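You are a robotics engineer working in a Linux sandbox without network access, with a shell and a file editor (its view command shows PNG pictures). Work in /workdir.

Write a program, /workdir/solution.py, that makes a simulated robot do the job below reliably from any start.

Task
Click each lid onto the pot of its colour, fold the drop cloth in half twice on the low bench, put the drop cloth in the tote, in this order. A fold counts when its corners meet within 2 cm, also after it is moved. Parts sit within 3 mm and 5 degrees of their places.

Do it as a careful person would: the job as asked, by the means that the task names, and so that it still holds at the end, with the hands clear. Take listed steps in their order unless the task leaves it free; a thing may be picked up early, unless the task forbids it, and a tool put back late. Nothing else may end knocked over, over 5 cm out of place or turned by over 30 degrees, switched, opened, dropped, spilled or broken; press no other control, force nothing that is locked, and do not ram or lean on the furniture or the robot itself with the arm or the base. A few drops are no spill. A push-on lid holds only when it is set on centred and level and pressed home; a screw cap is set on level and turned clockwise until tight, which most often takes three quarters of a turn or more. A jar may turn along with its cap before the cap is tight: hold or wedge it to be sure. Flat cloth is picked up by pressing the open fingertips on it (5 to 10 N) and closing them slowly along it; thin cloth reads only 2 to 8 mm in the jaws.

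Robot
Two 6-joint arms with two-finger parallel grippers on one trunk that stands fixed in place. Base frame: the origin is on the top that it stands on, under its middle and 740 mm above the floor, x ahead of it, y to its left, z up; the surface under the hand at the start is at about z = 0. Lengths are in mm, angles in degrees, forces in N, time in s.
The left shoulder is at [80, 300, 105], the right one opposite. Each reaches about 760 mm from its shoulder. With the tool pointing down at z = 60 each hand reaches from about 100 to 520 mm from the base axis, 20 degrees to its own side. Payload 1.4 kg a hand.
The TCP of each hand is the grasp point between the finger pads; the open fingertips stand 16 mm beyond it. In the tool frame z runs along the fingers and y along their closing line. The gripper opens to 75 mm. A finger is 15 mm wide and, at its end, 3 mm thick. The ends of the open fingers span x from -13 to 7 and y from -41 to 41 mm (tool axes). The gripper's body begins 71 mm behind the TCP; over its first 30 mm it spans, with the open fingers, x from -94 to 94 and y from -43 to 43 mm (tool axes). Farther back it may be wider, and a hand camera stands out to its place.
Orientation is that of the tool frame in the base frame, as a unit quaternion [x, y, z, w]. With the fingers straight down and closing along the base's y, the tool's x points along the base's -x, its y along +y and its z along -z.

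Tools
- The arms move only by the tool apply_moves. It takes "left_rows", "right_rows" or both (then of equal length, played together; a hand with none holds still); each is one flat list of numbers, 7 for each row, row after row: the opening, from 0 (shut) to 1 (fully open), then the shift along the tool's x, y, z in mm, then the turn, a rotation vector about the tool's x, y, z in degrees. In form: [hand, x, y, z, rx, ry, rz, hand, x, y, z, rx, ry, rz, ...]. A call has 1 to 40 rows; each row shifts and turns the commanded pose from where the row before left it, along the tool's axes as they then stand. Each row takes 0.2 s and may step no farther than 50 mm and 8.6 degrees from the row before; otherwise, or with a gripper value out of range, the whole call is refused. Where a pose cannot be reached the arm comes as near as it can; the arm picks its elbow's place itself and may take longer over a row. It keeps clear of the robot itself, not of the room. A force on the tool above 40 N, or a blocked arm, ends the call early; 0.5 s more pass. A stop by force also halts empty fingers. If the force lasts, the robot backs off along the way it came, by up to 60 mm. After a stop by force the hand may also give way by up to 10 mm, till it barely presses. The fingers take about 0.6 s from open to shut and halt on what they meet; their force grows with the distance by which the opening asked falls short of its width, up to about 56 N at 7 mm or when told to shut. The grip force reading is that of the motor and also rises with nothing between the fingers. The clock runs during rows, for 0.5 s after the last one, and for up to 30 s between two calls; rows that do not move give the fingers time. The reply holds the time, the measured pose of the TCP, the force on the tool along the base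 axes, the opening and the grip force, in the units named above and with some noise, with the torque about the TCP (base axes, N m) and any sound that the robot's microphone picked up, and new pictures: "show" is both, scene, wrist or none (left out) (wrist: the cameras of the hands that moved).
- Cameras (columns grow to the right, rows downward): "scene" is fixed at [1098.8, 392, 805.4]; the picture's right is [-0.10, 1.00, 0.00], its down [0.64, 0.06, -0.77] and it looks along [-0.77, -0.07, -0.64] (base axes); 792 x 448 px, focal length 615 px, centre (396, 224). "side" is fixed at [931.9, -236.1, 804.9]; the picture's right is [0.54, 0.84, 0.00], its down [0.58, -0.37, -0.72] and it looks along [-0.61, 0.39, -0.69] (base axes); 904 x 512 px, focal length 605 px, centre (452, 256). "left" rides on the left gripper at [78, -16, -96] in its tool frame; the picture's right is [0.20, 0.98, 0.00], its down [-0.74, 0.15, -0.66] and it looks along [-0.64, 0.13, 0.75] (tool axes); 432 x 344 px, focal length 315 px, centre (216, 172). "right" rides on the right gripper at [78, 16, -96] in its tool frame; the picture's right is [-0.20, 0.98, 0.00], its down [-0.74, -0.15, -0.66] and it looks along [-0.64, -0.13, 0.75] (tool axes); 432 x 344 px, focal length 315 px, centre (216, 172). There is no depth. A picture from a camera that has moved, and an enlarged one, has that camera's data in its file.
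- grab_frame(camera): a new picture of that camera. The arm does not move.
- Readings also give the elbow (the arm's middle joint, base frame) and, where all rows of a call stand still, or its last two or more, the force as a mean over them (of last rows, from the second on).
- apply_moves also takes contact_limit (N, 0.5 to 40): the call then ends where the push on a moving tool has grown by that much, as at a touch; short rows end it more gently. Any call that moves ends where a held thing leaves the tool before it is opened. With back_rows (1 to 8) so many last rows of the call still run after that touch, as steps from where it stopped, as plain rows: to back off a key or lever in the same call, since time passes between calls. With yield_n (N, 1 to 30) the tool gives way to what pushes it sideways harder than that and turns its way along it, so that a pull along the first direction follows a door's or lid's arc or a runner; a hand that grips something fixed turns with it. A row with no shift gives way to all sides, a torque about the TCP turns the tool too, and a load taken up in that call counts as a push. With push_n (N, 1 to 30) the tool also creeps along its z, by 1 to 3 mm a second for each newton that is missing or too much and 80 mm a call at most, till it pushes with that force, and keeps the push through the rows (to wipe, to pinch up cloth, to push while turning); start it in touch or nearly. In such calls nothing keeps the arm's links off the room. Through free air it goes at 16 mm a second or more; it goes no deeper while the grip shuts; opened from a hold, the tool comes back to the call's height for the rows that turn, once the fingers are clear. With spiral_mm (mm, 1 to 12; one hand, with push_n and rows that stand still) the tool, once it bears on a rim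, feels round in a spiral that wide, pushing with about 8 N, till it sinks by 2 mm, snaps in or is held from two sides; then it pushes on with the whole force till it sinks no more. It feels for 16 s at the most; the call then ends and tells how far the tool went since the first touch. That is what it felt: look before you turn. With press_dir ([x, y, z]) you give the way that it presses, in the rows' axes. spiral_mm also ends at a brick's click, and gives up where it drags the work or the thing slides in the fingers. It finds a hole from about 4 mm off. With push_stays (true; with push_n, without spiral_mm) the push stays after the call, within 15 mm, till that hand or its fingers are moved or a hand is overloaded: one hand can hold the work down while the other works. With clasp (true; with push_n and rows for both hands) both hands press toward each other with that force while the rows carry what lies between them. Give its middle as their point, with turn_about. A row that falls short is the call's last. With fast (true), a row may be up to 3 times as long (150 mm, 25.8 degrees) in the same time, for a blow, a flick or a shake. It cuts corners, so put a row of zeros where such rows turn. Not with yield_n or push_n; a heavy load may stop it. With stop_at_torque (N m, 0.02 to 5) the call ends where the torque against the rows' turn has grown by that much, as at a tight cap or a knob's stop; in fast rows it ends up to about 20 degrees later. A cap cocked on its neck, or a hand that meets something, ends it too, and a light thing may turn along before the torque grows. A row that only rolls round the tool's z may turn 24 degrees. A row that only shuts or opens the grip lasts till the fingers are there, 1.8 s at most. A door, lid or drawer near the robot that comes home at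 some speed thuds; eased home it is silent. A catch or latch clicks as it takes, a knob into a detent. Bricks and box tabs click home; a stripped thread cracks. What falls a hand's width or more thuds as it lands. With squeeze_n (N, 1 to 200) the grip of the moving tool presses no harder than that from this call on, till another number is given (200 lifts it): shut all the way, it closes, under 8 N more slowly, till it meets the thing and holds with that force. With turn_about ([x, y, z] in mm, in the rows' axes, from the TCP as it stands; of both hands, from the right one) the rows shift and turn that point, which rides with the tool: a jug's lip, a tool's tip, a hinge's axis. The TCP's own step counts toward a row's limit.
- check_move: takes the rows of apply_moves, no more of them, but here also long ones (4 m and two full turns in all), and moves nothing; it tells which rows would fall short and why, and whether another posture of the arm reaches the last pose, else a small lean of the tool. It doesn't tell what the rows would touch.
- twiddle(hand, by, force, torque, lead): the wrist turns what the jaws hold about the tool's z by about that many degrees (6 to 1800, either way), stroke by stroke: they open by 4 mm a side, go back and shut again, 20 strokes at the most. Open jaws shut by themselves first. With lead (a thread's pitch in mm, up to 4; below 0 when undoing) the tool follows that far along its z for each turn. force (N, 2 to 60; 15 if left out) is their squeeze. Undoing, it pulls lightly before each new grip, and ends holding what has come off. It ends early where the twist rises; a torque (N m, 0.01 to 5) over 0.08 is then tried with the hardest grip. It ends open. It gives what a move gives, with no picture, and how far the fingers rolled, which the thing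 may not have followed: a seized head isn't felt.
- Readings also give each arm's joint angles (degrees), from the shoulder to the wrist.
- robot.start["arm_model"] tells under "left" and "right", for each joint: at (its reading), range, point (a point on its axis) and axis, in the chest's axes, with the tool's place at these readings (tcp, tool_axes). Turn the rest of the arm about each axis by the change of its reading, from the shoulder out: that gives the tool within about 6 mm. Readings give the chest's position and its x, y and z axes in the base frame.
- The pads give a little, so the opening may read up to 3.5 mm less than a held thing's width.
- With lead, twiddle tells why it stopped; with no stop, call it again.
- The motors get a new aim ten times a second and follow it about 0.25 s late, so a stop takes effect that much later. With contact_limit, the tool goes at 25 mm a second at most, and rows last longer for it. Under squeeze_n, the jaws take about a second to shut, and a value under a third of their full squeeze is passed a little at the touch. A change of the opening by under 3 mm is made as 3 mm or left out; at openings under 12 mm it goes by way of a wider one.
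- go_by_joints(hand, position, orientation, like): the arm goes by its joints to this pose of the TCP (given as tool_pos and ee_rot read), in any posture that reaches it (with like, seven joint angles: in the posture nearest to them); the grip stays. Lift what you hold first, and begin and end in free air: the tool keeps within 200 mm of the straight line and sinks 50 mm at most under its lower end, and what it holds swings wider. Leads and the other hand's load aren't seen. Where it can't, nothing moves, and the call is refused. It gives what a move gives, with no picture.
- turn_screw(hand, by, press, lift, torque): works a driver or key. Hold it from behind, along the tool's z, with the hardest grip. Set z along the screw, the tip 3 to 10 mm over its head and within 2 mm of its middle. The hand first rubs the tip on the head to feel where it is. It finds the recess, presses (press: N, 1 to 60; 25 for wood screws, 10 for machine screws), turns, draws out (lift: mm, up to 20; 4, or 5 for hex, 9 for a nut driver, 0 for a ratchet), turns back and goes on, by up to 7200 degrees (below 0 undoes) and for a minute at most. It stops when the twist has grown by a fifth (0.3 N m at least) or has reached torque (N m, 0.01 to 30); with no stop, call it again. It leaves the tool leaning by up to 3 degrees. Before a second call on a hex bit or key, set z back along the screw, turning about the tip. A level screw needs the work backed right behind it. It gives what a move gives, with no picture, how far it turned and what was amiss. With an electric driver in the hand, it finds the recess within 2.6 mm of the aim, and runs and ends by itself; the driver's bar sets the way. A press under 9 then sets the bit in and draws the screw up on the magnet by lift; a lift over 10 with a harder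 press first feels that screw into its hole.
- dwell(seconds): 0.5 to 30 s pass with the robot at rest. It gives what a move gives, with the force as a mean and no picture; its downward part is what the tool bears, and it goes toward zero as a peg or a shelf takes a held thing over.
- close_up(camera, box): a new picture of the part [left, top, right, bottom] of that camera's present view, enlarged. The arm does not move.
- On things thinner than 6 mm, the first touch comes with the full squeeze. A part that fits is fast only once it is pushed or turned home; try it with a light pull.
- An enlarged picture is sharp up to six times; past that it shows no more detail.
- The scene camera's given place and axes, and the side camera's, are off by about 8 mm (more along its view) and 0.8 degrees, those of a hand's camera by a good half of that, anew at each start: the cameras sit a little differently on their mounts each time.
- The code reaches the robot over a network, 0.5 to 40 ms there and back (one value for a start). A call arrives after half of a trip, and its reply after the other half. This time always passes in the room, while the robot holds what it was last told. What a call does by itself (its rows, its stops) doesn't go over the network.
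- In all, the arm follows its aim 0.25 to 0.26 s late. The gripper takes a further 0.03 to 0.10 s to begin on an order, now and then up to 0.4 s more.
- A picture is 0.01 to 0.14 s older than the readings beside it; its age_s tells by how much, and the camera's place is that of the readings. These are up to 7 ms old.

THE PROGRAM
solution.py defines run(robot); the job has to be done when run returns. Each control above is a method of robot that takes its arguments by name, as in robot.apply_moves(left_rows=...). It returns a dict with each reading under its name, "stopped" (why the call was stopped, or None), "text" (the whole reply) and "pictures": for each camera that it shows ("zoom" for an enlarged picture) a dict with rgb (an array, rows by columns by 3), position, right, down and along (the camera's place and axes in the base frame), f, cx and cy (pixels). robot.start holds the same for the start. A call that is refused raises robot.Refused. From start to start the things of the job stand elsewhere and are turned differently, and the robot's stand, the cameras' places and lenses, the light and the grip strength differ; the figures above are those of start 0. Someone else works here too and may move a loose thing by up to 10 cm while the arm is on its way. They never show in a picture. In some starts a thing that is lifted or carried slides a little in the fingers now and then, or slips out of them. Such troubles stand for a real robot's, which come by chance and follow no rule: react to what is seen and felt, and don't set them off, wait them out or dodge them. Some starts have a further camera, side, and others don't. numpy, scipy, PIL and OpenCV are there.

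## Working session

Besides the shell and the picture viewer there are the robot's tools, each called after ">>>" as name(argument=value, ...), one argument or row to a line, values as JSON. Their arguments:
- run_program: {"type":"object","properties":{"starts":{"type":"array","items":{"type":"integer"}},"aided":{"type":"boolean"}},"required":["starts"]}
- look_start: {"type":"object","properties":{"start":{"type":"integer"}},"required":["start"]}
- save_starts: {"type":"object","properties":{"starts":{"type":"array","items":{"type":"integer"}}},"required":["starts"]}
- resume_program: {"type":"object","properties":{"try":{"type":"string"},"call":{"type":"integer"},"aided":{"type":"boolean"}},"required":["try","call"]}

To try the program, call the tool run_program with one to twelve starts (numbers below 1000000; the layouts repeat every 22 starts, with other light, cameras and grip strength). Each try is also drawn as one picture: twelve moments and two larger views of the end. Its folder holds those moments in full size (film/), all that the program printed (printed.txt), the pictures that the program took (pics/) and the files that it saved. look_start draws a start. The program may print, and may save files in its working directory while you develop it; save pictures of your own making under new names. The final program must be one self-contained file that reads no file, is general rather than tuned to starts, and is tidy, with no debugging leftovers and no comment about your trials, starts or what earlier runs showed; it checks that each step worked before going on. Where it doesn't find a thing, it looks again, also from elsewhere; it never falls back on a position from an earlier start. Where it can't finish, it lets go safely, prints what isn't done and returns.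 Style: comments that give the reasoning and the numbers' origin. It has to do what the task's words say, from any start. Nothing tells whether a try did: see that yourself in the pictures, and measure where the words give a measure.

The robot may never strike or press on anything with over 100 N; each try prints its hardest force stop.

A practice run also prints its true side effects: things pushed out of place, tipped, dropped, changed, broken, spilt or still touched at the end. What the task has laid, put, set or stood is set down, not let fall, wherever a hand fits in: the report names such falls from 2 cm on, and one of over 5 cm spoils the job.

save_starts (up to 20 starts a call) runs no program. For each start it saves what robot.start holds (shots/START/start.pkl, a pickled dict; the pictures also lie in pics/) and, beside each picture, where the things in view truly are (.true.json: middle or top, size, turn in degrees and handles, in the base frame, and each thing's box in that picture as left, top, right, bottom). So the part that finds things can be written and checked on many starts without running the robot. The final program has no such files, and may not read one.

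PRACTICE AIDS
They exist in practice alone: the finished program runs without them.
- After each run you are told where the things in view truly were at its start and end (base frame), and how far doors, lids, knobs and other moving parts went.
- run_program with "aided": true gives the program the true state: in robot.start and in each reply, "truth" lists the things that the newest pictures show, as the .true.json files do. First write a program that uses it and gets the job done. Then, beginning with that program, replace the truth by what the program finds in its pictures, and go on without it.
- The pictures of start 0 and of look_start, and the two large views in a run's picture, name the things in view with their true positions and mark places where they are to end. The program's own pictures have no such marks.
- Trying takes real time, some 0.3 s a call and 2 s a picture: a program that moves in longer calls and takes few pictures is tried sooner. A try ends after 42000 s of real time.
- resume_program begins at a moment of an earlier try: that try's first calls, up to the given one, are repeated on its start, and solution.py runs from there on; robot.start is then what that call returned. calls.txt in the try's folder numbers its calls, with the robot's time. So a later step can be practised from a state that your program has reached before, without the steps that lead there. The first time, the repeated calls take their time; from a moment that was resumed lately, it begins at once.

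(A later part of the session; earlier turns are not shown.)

```bash
cd /workdir; cat > /tmp/p1.py <<'E'
from sub import *
sub('g_chart.py','''        if not peaks.any():
            return Corner(UP, outline.inward).tips
        # What shows right on the outermost corner's edge may be only the end of a bend, with the
        # tip tucked in toward the middle. Farther off it is a mere wave.
        tips = ways[peaks.ravel()]
        off, on = np.sort((tips - outline.outermost(tips)) @ outline.edges.T).T
        doubtful = (np.abs(off) < 3.5) & (on > 10)
        tucked = outline.outermost(tips) + np.outer(on, along(outline.inward))
        return np.where(doubtful[:, None], (tips + tucked) / 2, tips)[~doubtful | (on < 22)]
''','''        return ways[peaks.ravel()] if peaks.any() else Corner(UP, outline.inward).tips
''')
sub('g_chart.py','''            stack.tips = stack.top_tip[None] if false.all() else stack.tips[~false]
''','''            tips = stack.top_tip[None] if false.all() else stack.tips[~false]
            # A lower tip right on the outermost corner's edge may be only the end of a bend, with
            # the true one tucked in toward the middle. Far off it is a mere wave.
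            off, on = np.sort((tips - stack.outermost(tips)) @ stack.edges.T).T
            doubtful = (np.abs(off) < 3.5) & (on > 10) & (norm(tips - stack.top) > 5)
            tucked = stack.outermost(tips) + np.outer(on, along(stack.inward))
            stack.tips = np.where(doubtful[:, None], (tips + tucked) / 2, tips)[~doubtful | (on < 30)]
''')
sub('h_spread.py','''        for _ in range(2):
            try:
                tool, chart = self.approach(arm, corner, pinch, **ANY_NIP)
            except Trouble as trouble:
                note('no approach', corner, trouble)
                return None
''','''        for tilt, deeper in pinch.tries[:3]:
            try:
                tool, chart = self.approach(arm, corner, pinch, **ANY_NIP)
            except Trouble:
                return None
''')
sub('h_spread.py','''            if self.close_on(arm, corner, pinch, tool):
                arm.hold.neat = True''','''            if self.close_on(arm, corner, pinch.altered(tilt, deeper / 2), tool):
                arm.hold.neat = True''')
sub('h_spread.py','''                self.take_flap(older, span)
''','''                # The near hand regrips more surely, but a fit hold is kept through one setback.
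                keeps = self.near.hold.fit and self.near.hold.setbacks < 2
                self.take_flap(self.far if keeps else self.near, span)
''')
sub('h_spread.py','''            line = np.linspace(*(across for across, _ in holds.values()), 3)
''','''            line, heights = np.linspace(*holds.values(), 3).T
            if heights[0] == heights[2]:
                # Of a level edge the other corner drags as well, and would catch on a rim.
                clear += sum(shortfall(self.room(f(ahead, 2 * line[1])), 30, -np.inf) for ahead in (-60, 60)) / 2
''')
sub('i_fold.py','''                arm.hold.neat = True
                if self.stowed:''','''                arm.hold.neat, arm.hold.fit = True, arm is self.near
                if self.stowed:''')
E
PYTHONPATH=. python3 /tmp/p1.py; grep -n "def shortfall" -A6 src/a_core.py; python3 build.py exp/util.py; cp bak/solution_plain_119.py solution.py; cd dev; cat ly12.py | cut -c1-220; time python3 ly12.py 2 | tail -8 | cut -c1-200; sed -n 1,60p mock.py | cut -c1-200
```

```text
87:def shortfall(value, wanted, least):
88-    """A cost that grows as a value falls below what is wanted; endless below the least."""
89-    return np.where(value < least, np.inf, np.maximum(wanted - value, 0))
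90-
91-
92-def box_corners(centre, half):
93-    signs = np.array(list(itertools.product((-1, 1), repeat=3)))
from kept import *
lib.note=lambda *a:None
from lib import *
from scipy.signal import find_peaks
ims=[];room=lambda p:np.full(p.shape[:-1],99.)
for d,pl,inw,tote,order in pickle.load(open('/tmp/ly11.pkl','rb')):
    if (order is None)!=(sys.argv[1]=='1'): continue
    s=Shot.__new__(Shot);s.__dict__.update(d);C=Corner(pl,inw);R=turn(2,inw);z=(4 if order else 2)*LAYER-1+3*tote
    ch=Chart(s,at_height(pl,0),110,room,.5,z,tote);top=ch.top_corner(C);t=ch.tips(C)@R
    x,y=np.arange(-12,45,.5),np.arange(-32,32.1,.5)
    m=ch.at(ch.cloth,pl+x[:,None,None]*R[:,0]+y[:,None]*R[:,1])
    depth=x[0]+.5*(1-m).sum(0) if 0 else x[np.cumsum(m-.5,0).argmin(0)]
    k=find_peaks(-cv2.GaussianBlur(depth,(0,0),1.5).ravel(),prominence=.7)[0];pk=np.c_[depth[k],y[k]]
    T=(s.corners-pl)@R
    u=np.arange(0,80,.4);pts=at_height(pl,z)+(u-20)[:,None,None]*R[:,0]+(u-40)[None,:,None]*R[:,1]
    im=np.dstack([s.sample(s.rgb[...,j].astype(np.float32),pts) for j in range(3)]).clip(0,255).astype(np.uint8)
    for vs,col,r in((t,(255,0,0),2),(T,(0,170,0),2),([] if top is None else [top@R],(255,255,0),3)):
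        for v in vs: cv2.circle(im,(int((v[1]+40)/.4),int((v[0]+20)/.4)),r,col,-1 if r<3 else 1)
    T=T[norm(T)<90]
    ims.append(label(im,s.name[4:]+' %.0f'%norm(T[:,None]-T).max(initial=0)))
sheet(ims[:60],10,'/workdir/view/a.png')
"""mock.py RUN..: runs the cloth part of src on an ideal robot with made-up sight, to catch slips of the pen"""
import sys,os,pickle,traceback
from pl import *
from lib import *
import lib
V=os.environ.get('V')
lib.note=(lambda *a:print(*a)) if V else (lambda *a: print(*a) if a[0] in('TROUBLE',) else None)
lib.traceback=traceback
exec(open('/workdir/src/z_run.py').read(),lib.__dict__)
class Fake:
    class Refused(Exception): pass
    def __init__(s,m):
        s.r=dict(m.reply,text='',stopped=None);s.m=m;s.span=[350,590,470,590,330,590,330];s.truth=None
    def pic(s,name):
        if name in s.m.wide:
            w=s.m.wide[name];p,a=w.told
        else:
            arm=getattr(s.m,name);w=s.m.mounts[arm];R=Rotation.from_quat(s.r[name+'_ee_rot']).as_matrix()
            p=s.r[name+'_tool_pos']+R@w.mount[0];a=w.mount[1]@R.T
        return dict(rgb=w.rgb,f=w.f,cx=w.centre[0],cy=w.centre[1],position=p,right=a[0],down=a[1],along=a[2])
    def apply_moves(s,show=None,**k):
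        r=s.r=dict(s.r,pictures={})
        for h in('left','right'):
            if h+'_rows' in k:
                rows=np.reshape(k[h+'_rows'],(-1,7));assert np.isfinite(rows).all() and len(rows)<=40
                p=np.array(r[h+'_tool_pos']);R=Rotation.from_quat(r[h+'_ee_rot']).as_matrix()
                for row in rows: p=p+R@row[1:4];R=R@from_rotvec(row[4:]*DEG)
                r[h+'_tool_pos']=p;r[h+'_ee_rot']=Rotation.from_matrix(R).as_quat();r[h+'_opening']=max(rows[-1,0]*75,2.6);r[h+'_force']=np.zeros(3)
                if show: r['pictures'][h]=s.pic(h)
        r['clock']+=.2*len(rows)+.5
        return r
    def grab_frame(s,camera): return dict(s.r,pictures={camera:s.pic(camera)})
    def close_up(s,camera,box): return dict(s.r,pictures={'zoom':s.pic(camera)})
    def go_by_joints(s,**k): return s.r
Arm.friction=lambda s,q:np.zeros(np.shape(q))+1e-9
lib.BACKLASH=1e-9
def good(p,way):
    c=Corner(p,way);c.hems=np.ones(2)*.03;c.straight=1;return c
def stack(s,e,reach):
    _stack(s,e,reach);c=good(e.place,e.inward);c.top,c.tips,c.under,c.height=e.top,e.tips,e.under,e.height;return c
def corners(s,near,reach,inward,spread): _corners(s,near,20,inward,0);return [good(near,inward)]
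_stack,_corners=Chart.stack,Chart.corners
Chart.stack,Chart.corners=stack,corners
lib.cloth_places=lambda ch:square_round(ch[0].places.mean((0,1)),70,3,1.)
_fit=lib.fit_edge
lib.fit_edge=lambda ch,f,w:f
def wrap_(cls,name,result):
    old=getattr(cls,name)
    def new(s,*a,**k): return result(s,old(s,*a,**k),*a)
    setattr(cls,name,new)
wrap_(Chart,'tips',lambda *a:np.zeros((2,3)));wrap_(Stower,'leaves_layer',lambda *a:False);wrap_(Stower,'cloth_on_rim',lambda *a:0)
wrap_(Stower,'stretch',lambda s,*a:s.robot.span.pop(0) if s.robot.span else 330)
Stower.find_tote=lambda s,a:True
if os.path.exists('/workdir/dev/mock_more.py'): exec(open('/workdir/dev/mock_more.py').read())
for run in sys.argv[1:]:
    m=state(run,lib.Stower,'lids');m.robot=Fake(m)
    for a in m.arms: a.aim=a.reading.copy();a.lead[:]=0;a.wound=np.zeros(6);a.push=np.zeros(3)
    lib.PATIENCE=m.reply['clock']+2000
    t=time.time();print(run,lib.put_cloth_away(m),'clock %.0f cpu %.0f'%(m.reply['clock'],time.time()-t),flush=True)
    for a in m.arms: a.hold=Hold(a,Corner(a.tip,0),SCOOP,1);a.opening=2
real	0m26.271s
user	0m24.821s
sys	0m1.501s
```

```bash
cd /workdir/dev; cat > pf.py <<'E'
from pl import *
from lib import *
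import lib
lib.note=lambda *a:print('   ',*a,end='')
for run in sys.argv[1:]:
    m=state(run,lib.Stower,'lids')
    for taker in (m.near,m.far):
        way = 1 if taker is m.far else -1
        holds = {taker: (0, LONG - 11), m.other(taker): (way * 310, LONG - 11)}
        print(run,'near' if way<0 else 'far',end='')
        f=m.plan_flap(taker,holds,way*45*DEG);print(' room',[int(m.room(f(a,c))) for c in (0,way*310) for a in (-60,60)])
E
time python3 pf.py 117_start72 117_start80 117_start76 117_start66 117_start70 | cut -c1-200
```

```text
117_start72 near    frame [ 370. -228.    0.] -40.0 cost 9.05554902337752 room [206, 136, 32, 78]
117_start72 far    frame [270.  12.   0.] 40.0 cost 9.25 room [159, 43, 138, 178]
117_start80 near    frame [ 290. -129.    0.] -40.0 cost 6.144083150285001 room [159, 211, 18, 97]
117_start80 far    frame [350.  11.   0.] 20.0 cost 6.611430596860948 room [173, 133, 103, 144]
117_start76 near    frame [ 290. -188.    0.] -40.0 cost 6.561534569487925 room [165, 175, 37, 109]
117_start76 far    frame [350.  -8.   0.] 10.0 cost 7.467026636588704 room [152, 124, 78, 99]
117_start66 near    frame [330. 507.   0.] 0.0 cost 6.481494377900355 room [109, 113, 145, 145]
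117_start66 far    frame [290. 187.   0.] -40.0 cost 22.832383940692925 room [141, 97, 150, 58]
117_start70 near    frame [430. 290.   0.] -29.999999999999996 cost 5.939310797182497 room [148, 161, 107, 40]
117_start70 far    frame [290. 110.   0.] -20.0 cost 6.720210919166037 room [133, 138, 40, 108]
real	0m17.150s
user	0m16.500s
sys	0m0.792s
```

```bash
cd /workdir; for s in 67 70 72 75 76 78 82 87; do echo "== $s"; grep -E "# (measured|let|under)|: match|tote gap|TROUBLE.*(meet|sight)|RESULT" runs/117_start$s/notes.txt | sed 's/\.  */ /g; s/  */ /g; s/, /,/g; s/ tip \[[^]]*\]//; s/\[[-0-9. ]*\] \(left\|right\)//' | cut -c1-140; done
```

```text
== 67
323: # measured  o 74.90 {0: [5,3,1],3: [25,6,0]}
328: # measured  o 74.90 {1: [18,0,2],2: [9,3,0]}
396: # let right o 44.90 {0: [4,12,30],1: [14,15,1],2: [6,14,0],3: [34,7,15]}
408: # measured  o 74.90 {0: [2,0,8],1: [30,3,1],2: [18,1,0],3: [29,1,16]}
410: match loose True third True gap 17.79
487: TROUBLE the cloth's corners do not meet 
889: # measured  o 74.90 {0: [7,-3,6],3: [20,1,0]}
894: # measured  o 74.90 {1: [15,-1,2],2: [5,0,0]}
962: # let right o 45.20 {0: [-7,1,20],1: [1,10,2],2: [-8,9,0],3: [26,9,16]}
974: # measured  o 74.90 {0: [3,-2,12],1: [23,2,1],2: [8,5,0],3: [28,-2,19]}
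976: match loose True third True gap 18.18
992: # under  o 2.00 {0: [61,6,29],1: [17,6,2],2: [11,10,0]}
1011: # measured  o 74.60 {0: [6,3,9],1: [5,-3,0],2: [6,2,0],3: [21,2,18]}
1013: match loose True third True gap 15.93
1028: # under  o 1.70 {0: [9,5,12],1: [11,2,0],2: [12,6,0]}
1045: # measured  o 74.90 {0: [5,2,11],1: [8,-3,0],2: [8,2,0],3: [18,0,17]}
1047: match loose True third True gap 15.25
1063: # under  o 2.60 {0: [57,0,31],1: [7,3,0],2: [7,6,0],3: [59,-2,34]}
1081: # measured  o 74.90 {0: [8,3,9],1: [6,0,0],2: [7,4,0],3: [17,0,14]}
1083: match loose True third True gap 13.18
1098: # under  o 0.70 {0: [9,9,10],1: [8,5,0],2: [8,9,0],3: [20,6,14]}
1116: # measured  o 74.60 {0: [7,3,9],1: [7,-1,0],2: [7,3,0],3: [16,1,15]}
1130: TROUBLE the cloth's corners do not meet 
== 70
753: # measured  o 74.80 {0: [4,1,0],3: [7,6,2]}
758: # measured  o 74.80 {1: [1,-4,0],2: [13,-16,2]}
829: # let left o 45.20 {0: [3,6,0],1: [36,-15,26],2: [22,-6,35],3: [8,8,2]}
841: # measured  o 75.00 {0: [9,28,0],1: [13,0,13],2: [13,5,2],3: [13,29,2]}
843: match loose True third True gap 24.73
871: # under None left o 1.20 {0: [6,3,0],2: [4,-14,10],3: [9,3,2]}
890: # measured  o 74.60 {0: [16,-1,0],1: [24,-23,15],2: [6,-2,1],3: [19,1,2]}
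892: match loose True third True gap 25.74
933: # under None left o 1.60 {0: [6,-1,0],2: [40,-7,37],3: [8,1,2]}
952: # measured  o 74.60 {0: [18,8,0],1: [27,-29,15],2: [6,1,8],3: [18,11,1]}
954: match loose True third True gap 26.99
1009: # under None left o 1.60 {0: [5,-4,0],2: [40,-6,38],3: [6,1,0]}
1028: # measured  o 75.00 {0: [21,12,0],1: [34,-15,13],2: [5,2,0],3: [20,16,1]}
1030: match loose True third True gap 41.33
== 72
472: # measured  o 74.90 {0: [0,12,0],3: [14,-3,1]}
477: # measured  o 74.90 {1: [9,-2,0],2: [6,1,10]}
597: # let right o 44.80 {0: [26,-1,6],1: [10,5,0],2: [8,7,2],3: [23,12,13]}
609: # measured  o 74.90 {0: [20,-14,5],1: [11,-3,0],2: [9,-1,1],3: [14,5,13]}
611: match loose False third False gap 20.23
627: # under  o 1.90 {1: [8,-13,0],2: [5,-12,8],3: [11,-5,17]}
645: # measured  o 74.90 {0: [13,6,13],1: [12,-4,0],2: [9,-2,6],3: [12,5,12]}
705: # measured  o 74.90 {0: [10,7,14],1: [4,5,4],2: [4,3,11],3: [6,5,14]}
705: tote gap 21.71 spread 13.58 [[9,5],[-12,-1],[2,0]]
705: match loose False third False gap 21.71
753: TROUBLE a corner of the cloth is not in sight 
== 75
465: # measured  o 74.60 {0: [3,0,0],3: [5,1,2]}
470: # measured  o 74.90 {1: [2,-1,6],2: [8,-3,11]}
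562: # let left o 45.20 {0: [11,-1,0],1: [27,-12,15],2: [6,-12,1],3: [12,-4,0]}
574: # measured  o 74.90 {0: [10,11,0],1: [19,-5,11],2: [3,1,2],3: [11,8,0]}
576: match loose False third False gap 18.59
590: # under  o 1.80 {0: [12,11,0],2: [4,1,1],3: [12,7,0]}
607: # measured  o 74.90 {0: [10,14,0],1: [10,0,7],2: [2,4,1],3: [10,10,0]}
667: # measured  o 74.90 {0: [7,3,4],1: [15,-18,12],2: [1,3,7],3: [10,4,6]}
667: tote gap 23.06 spread 0.00 [[17,-17],[3,1],[16,-20]]
667: match loose False third False gap 23.06
711: # under  o 1.60 {0: [16,9,4],2: [6,7,4],3: [19,9,6]}
729: # measured  o 74.60 {0: [16,4,4],1: [22,-4,10],2: [5,2,6],3: [18,5,6]}
731: match loose True third False gap 15.94
755: TROUBLE a corner of the cloth is not in sight 
== 76
447: # measured  o 74.60 {0: [5,9,0],3: [23,8,2]}
452: # measured  o 75.00 {1: [32,-8,0],2: [3,-3,0]}
522: # let right o 44.70 {0: [28,-3,18],1: [32,-2,0],2: [5,5,0],3: [21,4,17]}
534: # measured  o 74.60 {0: [21,2,7],1: [31,-8,0],2: [3,-3,0],3: [16,-3,18]}
536: match loose True third False gap 21.10
549: # under  o 2.00 {1: [33,-4,0],2: [5,5,6]}
567: # measured  o 74.50 {0: [29,10,7],1: [33,-8,0],2: [5,-4,0],3: [10,-6,16]}
569: match loose True third True gap 24.54
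582: # under  o 1.20 {0: [53,16,27],1: [30,-3,0],2: [5,6,0]}
600: # measured  o 75.00 {0: [23,1,9],1: [32,-8,0],2: [5,-4,0],3: [13,-15,19]}
602: match loose True third True gap 36.45
651: # under  o 1.70 {0: [60,-1,29],1: [30,-5,0],2: [4,3,2],3: [53,-7,42]}
671: # measured  o 74.50 {1: [31,-8,0],2: [5,0,0],3: [8,-3,13]}
673: match loose True third True gap 44.88
686: # under  o 1.50 {1: [29,-5,0],2: [4,2,0]}
704: # measured  o 75.00 {1: [31,-7,0],2: [6,0,0],3: [6,-3,8]}
717: TROUBLE the cloth's corners do not meet 
952: # measured  o 75.00 {1: [4,8,7],2: [9,10,6]}
957: # measured  o 75.00 {0: [5,2,0],3: [5,-1,8]}
1023: # let right o 45.40 {0: [5,9,0],1: [19,13,6],2: [3,4,6],3: [9,12,4]}
1035: # measured  o 75.00 {0: [6,0,0],1: [18,8,6],2: [4,-4,5],3: [9,3,3]}
1037: match loose False third False gap 19.11
1050: # under  o 1.90 {0: [9,6,0],2: [6,1,6],3: [11,9,4]}
1068: # measured  o 74.80 {0: [6,0,0],1: [22,-3,5],2: [3,-5,5],3: [8,3,3]}
1125: # measured  o 74.60 {0: [9,2,4],1: [23,-1,10],2: [11,-13,8],3: [13,4,8]}
1125: tote gap 14.50 spread 16.77 [[18,3],[5,8],[8,-8],[10,9],[19,5]]
1132: RESULT []
== 78
296: # measured  o 75.00 {1: [7,-1,1],2: [10,-1,0]}
301: # measured  o 74.70 {0: [6,-3,9],3: [3,-2,0]}
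367: # let left o 45.30 {0: [-6,17,0],1: [11,-10,0],2: [7,1,0],3: [39,-5,19]}
379: # measured  o 75.00 {0: [-1,12,0],1: [17,-15,0],2: [12,-3,0],3: [25,-9,17]}
381: match loose True third True gap 30.13
433: # under  o 0.40 {0: [5,13,0],1: [25,-24,0],2: [22,-13,0]}
451: # measured  o 75.00 {0: [-7,38,0],1: [6,-3,0],2: [6,9,0],3: [8,0,14]}
453: match loose True third True gap 28.55
480: TROUBLE a corner of the cloth is not in sight 
915: # measured  o 75.00 {0: [9,-2,0],3: [20,-3,3]}
920: # measured  o 74.50 {1: [1,-6,2],2: [3,-6,9]}
991: # let left o 44.50 {0: [-2,-16,0],1: [27,-19,28],2: [20,-21,32],3: [12,-30,1]}
1008: match loose True third True gap inf
1021: # under  o 1.60 {0: [4,6,0],1: [47,-10,32],2: [58,0,31],3: [11,-9,1]}
1044: match loose True third True gap inf
1137: TROUBLE a corner of the cloth is not in sight 
== 82
432: # measured  o 74.90 {1: [21,5,2],2: [7,7,0]}
437: # measured  o 74.90 {0: [8,-2,1],3: [8,3,0]}
797: # measured  o 74.60 {1: [29,-1,0],2: [4,2,5]}
802: # measured  o 74.90 {0: [5,2,0],3: [12,5,8]}
868: # let left o 45.20 {0: [21,11,22],1: [-17,50,0],2: [-42,45,6],3: [-4,-10,2]}
880: # measured  o 74.90 {0: [49,-43,15],1: [27,1,0],2: [2,0,6],3: [33,-59,0]}
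882: match loose False third False gap 66.70
895: # under  o 2.90 {1: [27,0,0],2: [2,-1,5]}
914: # measured  o 74.60 {0: [11,12,16],1: [30,13,0],2: [6,15,1],3: [5,6,0]}
916: match loose True third True gap 19.64
965: # under  o 1.80 {0: [60,5,32],1: [27,2,0],2: [6,5,4],3: [57,-11,35]}
982: # measured  o 74.90 {0: [39,15,12],1: [31,10,0],2: [9,13,2],3: [20,5,4]}
984: match loose True third True gap 26.37
998: # under  o 1.80 {1: [27,1,0],2: [6,3,5]}
1016: # measured  o 74.60 {0: [53,17,11],1: [34,13,0],2: [13,16,3],3: [17,5,0]}
1018: match loose False third False gap 51.73
1088: TROUBLE the cloth's corners do not meet 
== 87
322: # measured  o 74.80 {1: [10,2,11],2: [4,8,0]}
327: # measured  o 75.00 {0: [3,0,16],3: [5,-3,5]}
399: # let left o 45.60 {0: [-4,-1,0],1: [9,-11,4],2: [4,-4,0],3: [18,3,7]}
411: # measured  o 75.00 {0: [7,5,0],1: [19,-6,3],2: [15,2,0],3: [29,8,6]}
413: match loose False third False gap 22.68
426: # under  o 1.70 {0: [5,3,0],1: [17,-8,3],2: [13,-1,0]}
444: # measured  o 75.00 {0: [2,16,0],1: [12,4,2],2: [10,12,0],3: [21,8,6]}
446: match loose True third True gap 16.90
470: # under  o 2.30 {0: [57,4,38],1: [10,-5,7],2: [8,5,0],3: [58,-7,32]}
489: # measured  o 74.80 {0: [12,6,2],1: [20,3,1],2: [21,13,0],3: [14,-1,1]}
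491: match loose True third True gap 15.76
515: # under  o 1.90 {0: [7,-1,1],1: [14,-6,2],2: [16,4,0],3: [55,-6,29]}
532: # measured  o 75.00 {0: [12,4,0],1: [20,-2,0],2: [23,8,0],3: [16,-4,3]}
534: match loose True third True gap 14.01
547: # under  o 1.10 {0: [6,1,1],1: [14,-6,1],2: [17,4,0],3: [58,-16,29]}
564: # measured  o 75.00 {0: [5,11,1],1: [14,5,0],2: [16,14,0],3: [23,-1,4]}
578: TROUBLE the cloth's corners do not meet 
916: # measured  o 75.00 {1: [24,8,2],2: [4,3,0]}
921: # measured  o 74.50 {0: [13,3,6],3: [6,-2,8]}
991: # let left o 44.70 {0: [21,1,24],1: [29,12,2],2: [8,8,0],3: [25,4,23]}
1003: # measured  o 74.80 {0: [13,-3,7],1: [23,18,1],2: [2,13,0],3: [5,8,8]}
1005: match loose True third False gap 21.87
1018: # under None left o 1.70 {0: [11,-1,11],1: [32,5,1],2: [12,0,0]}
1037: # measured  o 75.00 {0: [5,8,0],1: [36,8,1],2: [15,4,0],3: [7,1,7]}
1094: # measured  o 75.00 {0: [-6,-3,6],1: [20,-6,5],2: [-2,-8,4],3: [0,-9,13]}
1094: tote gap 11.65 spread 0.00 [[8,-7],[2,2],[8,-7]]
1101: RESULT []
```

```bash
cd /workdir; cat > /tmp/p2.py <<'E'
from sub import *
sub('i_fold.py','''        shifts = {far: self.beside(lower[far], AIM_FAR), near: self.beside(lower[near], AIM_NEAR)}
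''','''        # A lower tip that is tucked under may or may not stay so.
        shifts = {arm: self.beside(lower[arm], aim) + lower[arm].under[0] / 2
                  for arm, aim in ((far, AIM_FAR), (near, AIM_NEAR))}
''')
sub('i_fold.py','(-5, 5), (9, -4), (2, -5.5)','(-6, 5), (8, -4), (2, -5.5)')
E
PYTHONPATH=. python3 /tmp/p2.py; cat dev/ly15.py | cut -c1-250; cat dev/ly11.py | cut -c1-250
```

```text
from kept import *
lib.note=lambda *a:None
from lib import *
ims=[];room=lambda p:np.full(p.shape[:-1],99.);O=[]
for d,pl,inw,tote,order in pickle.load(open('/tmp/ly11.pkl','rb')):
    s=Shot.__new__(Shot);s.__dict__.update(d);C=Corner(pl,inw);R=turn(2,inw);z=(4 if order else 2)*LAYER-1+3*tote
    ch=Chart(s,at_height(pl,0),110,room,.5,z,tote);ch.read_layers(C);C.under=C.under[:0]
    T=(s.corners-pl)@R
    if not order: T=T[norm(T)<90]
    true=norm(T[:,None]-T).max(initial=0);est=max(C.gap+2,spread_of(C.rest))
    O.append((order is not None,est,true))
    if (est<18)==(true<20.5) or not order and abs(est-true)<8: continue
    u=np.arange(0,80,.5);pts=at_height(pl,z)+(u-20)[:,None,None]*R[:,0]+(u-40)[None,:,None]*R[:,1]
    im=np.dstack([s.sample(s.rgb[...,j].astype(np.float32),pts) for j in range(3)]).clip(0,255).astype(np.uint8)
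    for vs,col,r in((C.tips@R,(255,0,0),2),(T,(0,170,0),2),([] if C.top is None else [C.top_tip@R],(255,255,0),3)):
        for v in vs: cv2.circle(im,(int((v[1]+40)/.5),int((v[0]+20)/.5)),r,col,-1 if r<3 else 1)
    ims.append(label(im,s.name[4:]+' %s %.0f/%.0f'%('4' if order else '2',est,true)))
O=np.array(O);X=O[O[:,0]==1];print([[((X[:,1]<18)==a).dot((X[:,2]<20.5)*1==b*1+0*X[:,2]) if 0 else int((((X[:,1]<18)==a)&((X[:,2]<20.5)==b)).sum()) for b in(1,0)] for a in(1,0)])
sheet(ims[:44],11,'/workdir/view/a.png')
from kept import *
import re
lib.note=lambda *a:None
from lib import *
rows=[]
for pat_ in sys.argv[1:]:
 for f in sorted(glob.glob('/workdir/runs/'+pat_+'*/notes.txt')):
    run=f.split('/')[-2];L=open(f).read().split('\n');tote=False;order=None
    S={s.call:s for s in shots(run) if s.hand and s.name.split(':')[0]==run.replace('_start','/')}
    for l in L:
        m=re.search(r'## (\w+) t=(\d+) (\[\[.*?\]\])',l)
        if m:
            c=np.array(eval(m[3]))
            if m[1]=='patted': pat=c
            if m[1]=='nipped': tote=False;order=None
            if m[1]=='stowed': tote=True
            if m[1]=='dragged':
                up=np.argsort(c[:,2]);order=sorted(up[:2],key=lambda k:pat[k,2])+sorted(up[2:],key=lambda k:-pat[k,2])
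        p=re.search(r'^(\d+): stack \S+ Corner\(\[(.*?)\] in (-?\d+)',l)
        if p: C=Corner(np.r_[np.array(p[2].split(),float),1],int(p[3])*DEG)
        h=re.search(r'^(\d+): +# (measured)',l)
        if h and int(h[1]) in S:
            s=S[int(h[1])];rows.append((s.__dict__,C.place,C.inward,tote,order))
pickle.dump(rows,open('/tmp/ly11.pkl','wb'));print(len(rows),sum(r[4] is not None for r in rows))
```

```bash
cd /workdir; python3 build.py exp/util.py; cp bak/solution_plain_119.py solution.py; cd dev; cat >> ly15.py <<'E'
print([(int(e),int(t)) for _,e,t in sorted(map(tuple,X)) if e<26])
E
time python3 ly15.py
```

```text
[[15, 7], [12, 48]]
[(8, 30), (9, 32), (9, 11), (10, 15), (10, 13), (11, 15), (12, 16), (12, 17), (13, 251), (13, 26), (13, 19), (13, 12), (14, 17), (14, 20), (14, 22), (15, 20), (15, 222), (15, 15), (16, 18), (16, 19), (17, 17), (17, 24), (18, 222), (18, 28), (18, 14), (19, 16), (19, 18), (19, 31), (19, 24), (20, 21), (20, 21), (20, 24), (21, 20), (21, 15), (21, 18), (21, 16), (21, 18), (21, 21), (22, 21), (22, 33), (23, 21), (23, 17), (23, 28), (23, 15), (23, 25), (24, 20), (24, 218), (24, 22), (24, 26), (25, 28), (25, 20), (25, 26), (25, 22), (25, 22), (25, 22)]
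real	0m43.855s
user	0m40.824s
sys	0m3.195s
```

```bash
cd /workdir; sed -n 1,60p src/a_core.py | cut -c1-150; grep -n "SETBACKS =" -B3 -A3 src/*.py | cut -c1-170; cat dev/devtools.py | cut -c1-220; cat > solution.py <<'E'
import time
def run(robot):
    a=time.time(),time.monotonic();r=robot.dwell(seconds=3)
    print(a,time.time()-a[0],time.monotonic()-a[1],r['clock']-robot.start['clock'])
E
```

```text
import itertools
from contextlib import suppress
from dataclasses import dataclass, replace
from functools import cached_property, lru_cache

import cv2
import numpy as np
from scipy.ndimage import binary_fill_holes, map_coordinates, maximum_filter1d
from scipy.spatial.transform import Rotation

# ----------------------------------------------------------------------------
# Geometry (mm and radians; base frame, the bench top is z = 0)
# ----------------------------------------------------------------------------

DEG = np.pi / 180
UP = np.array([0.0, 0.0, 1.0])
DOWN = np.diag([-1.0, 1.0, -1.0])  # tool axes: fingers down, closing along y


class Trouble(Exception):
    """A step has not worked; the text says why."""


# The errors of numpy and OpenCV tell that a search has come up empty.
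SETBACKS = (Trouble, ValueError, IndexError, cv2.error)


def unit(v):
    v = np.asarray(v, float)
    return v / np.maximum(np.linalg.norm(v, axis=-1, keepdims=True), 1e-9)


def norm(v):
    return np.linalg.norm(v, axis=-1)


def turn(axis, angle):
    """Rotation matrices about coordinate axis 0, 1 or 2."""
    angle = np.asarray(angle, float)
    i, j = (axis + 1) % 3, (axis + 2) % 3
    m = np.zeros(angle.shape + (3, 3))
    m[..., axis, axis] = 1
    m[..., i, i] = m[..., j, j] = np.cos(angle)
    m[..., j, i] = np.sin(angle)
    m[..., i, j] = -np.sin(angle)
    return m


def from_rotvec(v):
    return Rotation.from_rotvec(v).as_matrix()


def to_rotvec(m):
    return Rotation.from_matrix(m).as_rotvec()


def heading(v):
    v = np.asarray(v, float)
    return np.arctan2(v[..., 1], v[..., 0])

src/a_core.py-22-
src/a_core.py-23-
src/a_core.py-24-# The errors of numpy and OpenCV tell that a search has come up empty.
src/a_core.py:25:SETBACKS = (Trouble, ValueError, IndexError, cv2.error)
src/a_core.py-26-
src/a_core.py-27-
src/a_core.py-28-def unit(v):
import pickle, time, traceback, sys, os
np.set_printoptions(precision=1, suppress=True, linewidth=170)
_take = Mover.take
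def take(self, reply):
    _take(self, reply)
    extra = [l for l in reply['text'].split('\n') if not any(l.startswith(a) for a in ('clock', 'stops so far', 'left_', 'right_', 'chest', 'left joints', 'right joints', 'pics/', 'picture', 'Picture'))]
    if (extra or reply['stopped']) and not os.environ.get('QUIET'): note('   !', reply['clock'], reply['stopped'], [e[:150] for e in extra])
Mover.take = take
def slim(r):
    return dict(r, pictures={c: dict(p, rgb=int(p['rgb'].sum(dtype=np.int64))) for c, p in r.get('pictures', {}).items()})
class Recorder:
    def __init__(s, robot):
        s._r = robot; s.start = robot.start; s.Refused = robot.Refused; s.n = 0
        s._f = open('replies.pkl', 'wb'); pickle.dump(('start', {}, slim(robot.start)), s._f); s.truth = robot.start.get('truth')
    def __getattr__(s, name):
        def call(**k):
            r = getattr(s._r, name)(**k); s.n += 1; CALLS[0] = s.n
            pickle.dump((name, k, slim(r)), s._f); s._f.flush()
            if r.get('truth'): s.truth = r['truth']
            return r
        return call
def run(robot):
    main(robot if type(robot).__name__ == 'Replay' else Recorder(robot))
LOG = []
def note(*a):
    line = ' '.join('%.2f' % x if isinstance(x, float) else str(x) for x in a)
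    if os.environ.get('QUIET'): return
    if os.path.basename(os.getcwd()) == 'dev': print(line)
    else: open('notes.txt', 'a').write('%d: %s\n' % (CALLS[0], line))
CALLS = [0]
class _P(pickle.Pickler):
    def persistent_id(s, o):
        if isinstance(o, type) and globals().get(o.__name__) is o and o.__module__ == _P.__module__: return o.__name__
        if isinstance(o, Recorder): return 'robot'
def save(m, name='state', **more):
    m.__dict__.update(more)
    for s in [*m.wide.values(), *m.mounts.values()]: s.__dict__.pop('scores', None); s.__dict__.pop('tints', None)
    _P(open(name + '.pkl', 'wb')).dump(dict(m.__dict__, sightings=[])); print('saved', name, 'after own call', CALLS[0])
def load(robot, run, kind, name='state'):
    import glob
    class U(pickle.Unpickler):
        def persistent_load(s, n): return robot if n == 'robot' else globals()[n]
    d = U(open(glob.glob('/workdir/runs/%s*/%s.pkl' % (run, name))[0], 'rb')).load()
    m = kind.__new__(kind); m.__dict__.update(d)
    for u in m.cameras.values(): u.expected = u.value.copy(); u.give = u.give * 0.05
    return m
def cloth(m, text=''):
    t = [t for t in m.robot.truth if t['name'] == 'drop cloth']
    if not t: print(text, 'cloth not in view'); return None
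    c = np.array(t[0]['own_corners']); print(text, 't=%.0f' % m.reply['clock'], c.astype(int).tolist(), 'sides', norm(c - np.roll(c, -1, 0)), 'open', t[0]['lies_open'], 'top', t[0]['top_z']); return c
def peek(m, text='', box=None):
    n = 'side' if 'side' in m.wide else 'scene'
    m.robot.grab_frame(camera=n); return cloth(m, text)
def keep(m, shot, tag=''):
    if os.path.basename(os.getcwd()) == 'dev' or not m.robot.truth: return
    t = [t for t in m.robot.truth if t['name'] == 'drop cloth']
    d = dict(rgb=shot.rgb, place=shot.place, axes=shot.axes, f=shot.f, centre=shot.centre, hidden=np.packbits(shot.hidden > 0), hand=isinstance(shot, HandShot), tag=tag, call=CALLS[0],
             corners=np.array(t[0]['own_corners']) if t else None, middle=t[0]['centre'] if t else None)
    pickle.dump(d, open('kept.pkl', 'ab'))
```

>>> resume_program(
  try="117_start66",
  call=1,
)

```text
start 66: the program ran to its end; ended at 5 s after 1 calls; force stops 0; side effects: none; picture: runs/120_start66/film.png
truly, at the start (base frame, mm): pot lid middle [405.0, -89.0, 19.0], turned 90.0 degrees; pot lid middle [483.0, -112.0, 19.0], turned 87.0 degrees; pot lid middle [245.0, -89.0, 19.0], turned 90.0 degrees; pot lid middle [325.0, -89.0, 19.0], turned 90.0 degrees; drop cloth middle [383.0, 276.0, 29.0], its own corners [[292.0, 377.0, 1.0], [366.0, 292.0, 1.0], [316.0, 182.0, 6.0], [492.0, 251.0, 2.0]], 16% lying open; low bench top [200.0, 330.0, 0.0], turned 90.0 degrees; tote top [348.0, 734.0, 4.0], turned 92.0 degrees; paint pot board middle [365.0, -35.0, 9.0], turned 90.0 degrees; paint pot strip middle [365.0, 1.0, 33.0], turned 90.0 degrees
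truly, at the end (base frame, mm): pot lid middle [405.0, -89.0, 19.0], turned 90.0 degrees; pot lid middle [483.0, -112.0, 19.0], turned 87.0 degrees; pot lid middle [245.0, -89.0, 19.0], turned 90.0 degrees; pot lid middle [325.0, -89.0, 19.0], turned 90.0 degrees; drop cloth middle [383.0, 276.0, 29.0], its own corners [[292.0, 377.0, 1.0], [366.0, 292.0, 1.0], [316.0, 182.0, 6.0], [492.0, 251.0, 2.0]], 16% lying open; low bench top [200.0, 330.0, 0.0], turned 90.0 degrees; tote top [348.0, 734.0, 4.0], turned 92.0 degrees; paint pot board middle [365.0, -35.0, 9.0], turned 90.0 degrees; paint pot strip middle [365.0, 1.0, 33.0], turned 90.0 degrees
(1799007084.600323, 82945.841262914) 1.9718339443206787 1.9718349140021019 3.5000000000000004
```

```bash
cd /workdir; cp bak/solution_plain_119.py solution.py; cat > /tmp/p3.py <<'E'
from sub import *
sub('a_core.py','import itertools\n','import itertools\nimport time\n')
sub('b_motion.py','''ROW_SHIFT, ROW_TURN = 49.0, 8.4 * DEG  # just under what apply_moves allows
''','''ROW_SHIFT, ROW_TURN = 49.0, 8.4 * DEG  # just under what apply_moves allows
# The work ends after so many seconds on the robot's clock, or of the 42000 real ones that it is given.
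PATIENCE, REAL_PATIENCE = 12000.0, 40000.0
''')
sub('b_motion.py','''        self.stop = None  # why the last move was cut short

''','''        self.stop = None  # why the last move was cut short
        self.began = time.monotonic()

    @property
    def time_left(self):
        """In seconds of the robot's clock, if that goes on at its pace so far."""
        clock = self.reply["clock"] + 1
        return min(PATIENCE, REAL_PATIENCE * clock / (time.monotonic() - self.began + 1)) - clock

''')
sub('h_spread.py','''        """Brings the open fingers over a corner. Gives their attitude and the close view."""
''','''        """Brings the open fingers over a corner. Gives their attitude and the close view."""
        if self.time_left < 0:
            raise Trouble("the time is up")
''')
sub('i_fold.py','''PATIENCE = 7000.0  # s on the robot's clock, after which the cloth gets no new attempt
ATTEMPT = 1300.0  # s that one may take
''','''ATTEMPT = 1500.0  # s from the heap to the tote, with a setback or two
''')
sub('i_fold.py','''        if self.reply["clock"] < PATIENCE - ATTEMPT:''','''        if self.time_left > ATTEMPT:''')
sub('i_fold.py','''        meet = spread_of(stack.rest) < SPREAD_ALLOWED and stack.gap < GAP_ALLOWED
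        if not meet:
            self.begin_anew("the cloth's corners do not meet", arm, stack)
        return stack, meet
''','''        # The measure is good to about 5 mm. So a near miss on the bench still gets its second look in
        # the tote, and the fewer attempts are left, the less is lost by keeping one.
        excess = max(spread_of(stack.rest) - SPREAD_ALLOWED, stack.gap - GAP_ALLOWED)
        note('excess', excess, 'time left', self.time_left)
        if excess > 3 * (not self.stowed) + max(0, 5 - self.time_left / ATTEMPT):
            self.begin_anew("the cloth's corners do not meet", arm, stack)
        return stack, excess < 0
''')
sub('z_run.py','''            last = worker.reply["clock"] > PATIENCE or attempt > 60
''','''            last = worker.time_left < ATTEMPT / 2 or attempt > 100
''')
between('g_chart.py','''
    def __repr__(self):''','''

class Chart:''','')
E
grep -A1 "def __repr__" src/g_chart.py | sed 's/^    //; s/__repr__/_corner_repr/' >> dev/devtools.py; echo "Corner.__repr__ = _corner_repr" >> dev/devtools.py; tail -4 dev/devtools.py | cut -c1-100
PYTHONPATH=. python3 /tmp/p3.py; sed -i 's/;PATIENCE=9999//' stat.sh; python3 build.py; python3 - <<'E'
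import ast,re,collections
s=open('/workdir/solution.py').read();T=ast.parse(s)
W=collections.Counter(re.findall(r'[A-Za-z_]\w*',re.sub(r'#.*','',re.sub(r'(?s)""".*?"""','',s))))
for n in ast.walk(T):
    if isinstance(n,(ast.FunctionDef,ast.ClassDef)) and W[n.name]<2: print('unused def',n.name)
    if isinstance(n,ast.Name) and isinstance(n.ctx,ast.Store) and W[n.id]<2: print('unused name',n.id,n.lineno)
    if isinstance(n,ast.alias) and W[n.asname or n.name]<2: print('unused import',n.name)
    if isinstance(n,ast.FunctionDef):
        loads={x.id for x in ast.walk(n) if isinstance(x,ast.Name) and isinstance(x.ctx,ast.Load)}
        st={x.id for x in ast.walk(n) if isinstance(x,ast.Name) and isinstance(x.ctx,ast.Store)}|{a.arg for a in n.args.args}|{h.name for h in ast.walk(n) if isinstance(h,ast.ExceptHandler) and h.name}
        u=st-loads-{'_','self','cls'}
        if u: print(n.name,n.lineno,'unused',u)
A=collections.Counter(x.attr for x in ast.walk(T) if isinstance(x,ast.Attribute) and isinstance(x.ctx,ast.Load))
print('attrs',{x.attr for x in ast.walk(T) if isinstance(x,ast.Attribute) and isinstance(x.ctx,ast.Store) and not A[x.attr]})
for i,l in enumerate(s.split('\n')):
    if re.search(r'\b(note|keep|see|save)\(|print\(|traceback|truth',l) or len(l)>120: print(i+1,l[:130])
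E
```

```text
    pickle.dump(d, open('kept.pkl', 'ab'))
def _corner_repr(self):
    return '%s(%s in %.0f angle %.0f straight %.2f hems %s)' % ('Blunt' if self.blunt else 'Corner',
Corner.__repr__ = _corner_repr
unused def run
unused def on_level
hides 891 unused {'eye'}
unused def __getitem__
unused def __call__
attrs set()
3781     print("Not done: " + "; ".join(undone) if undone else "Done.")
```

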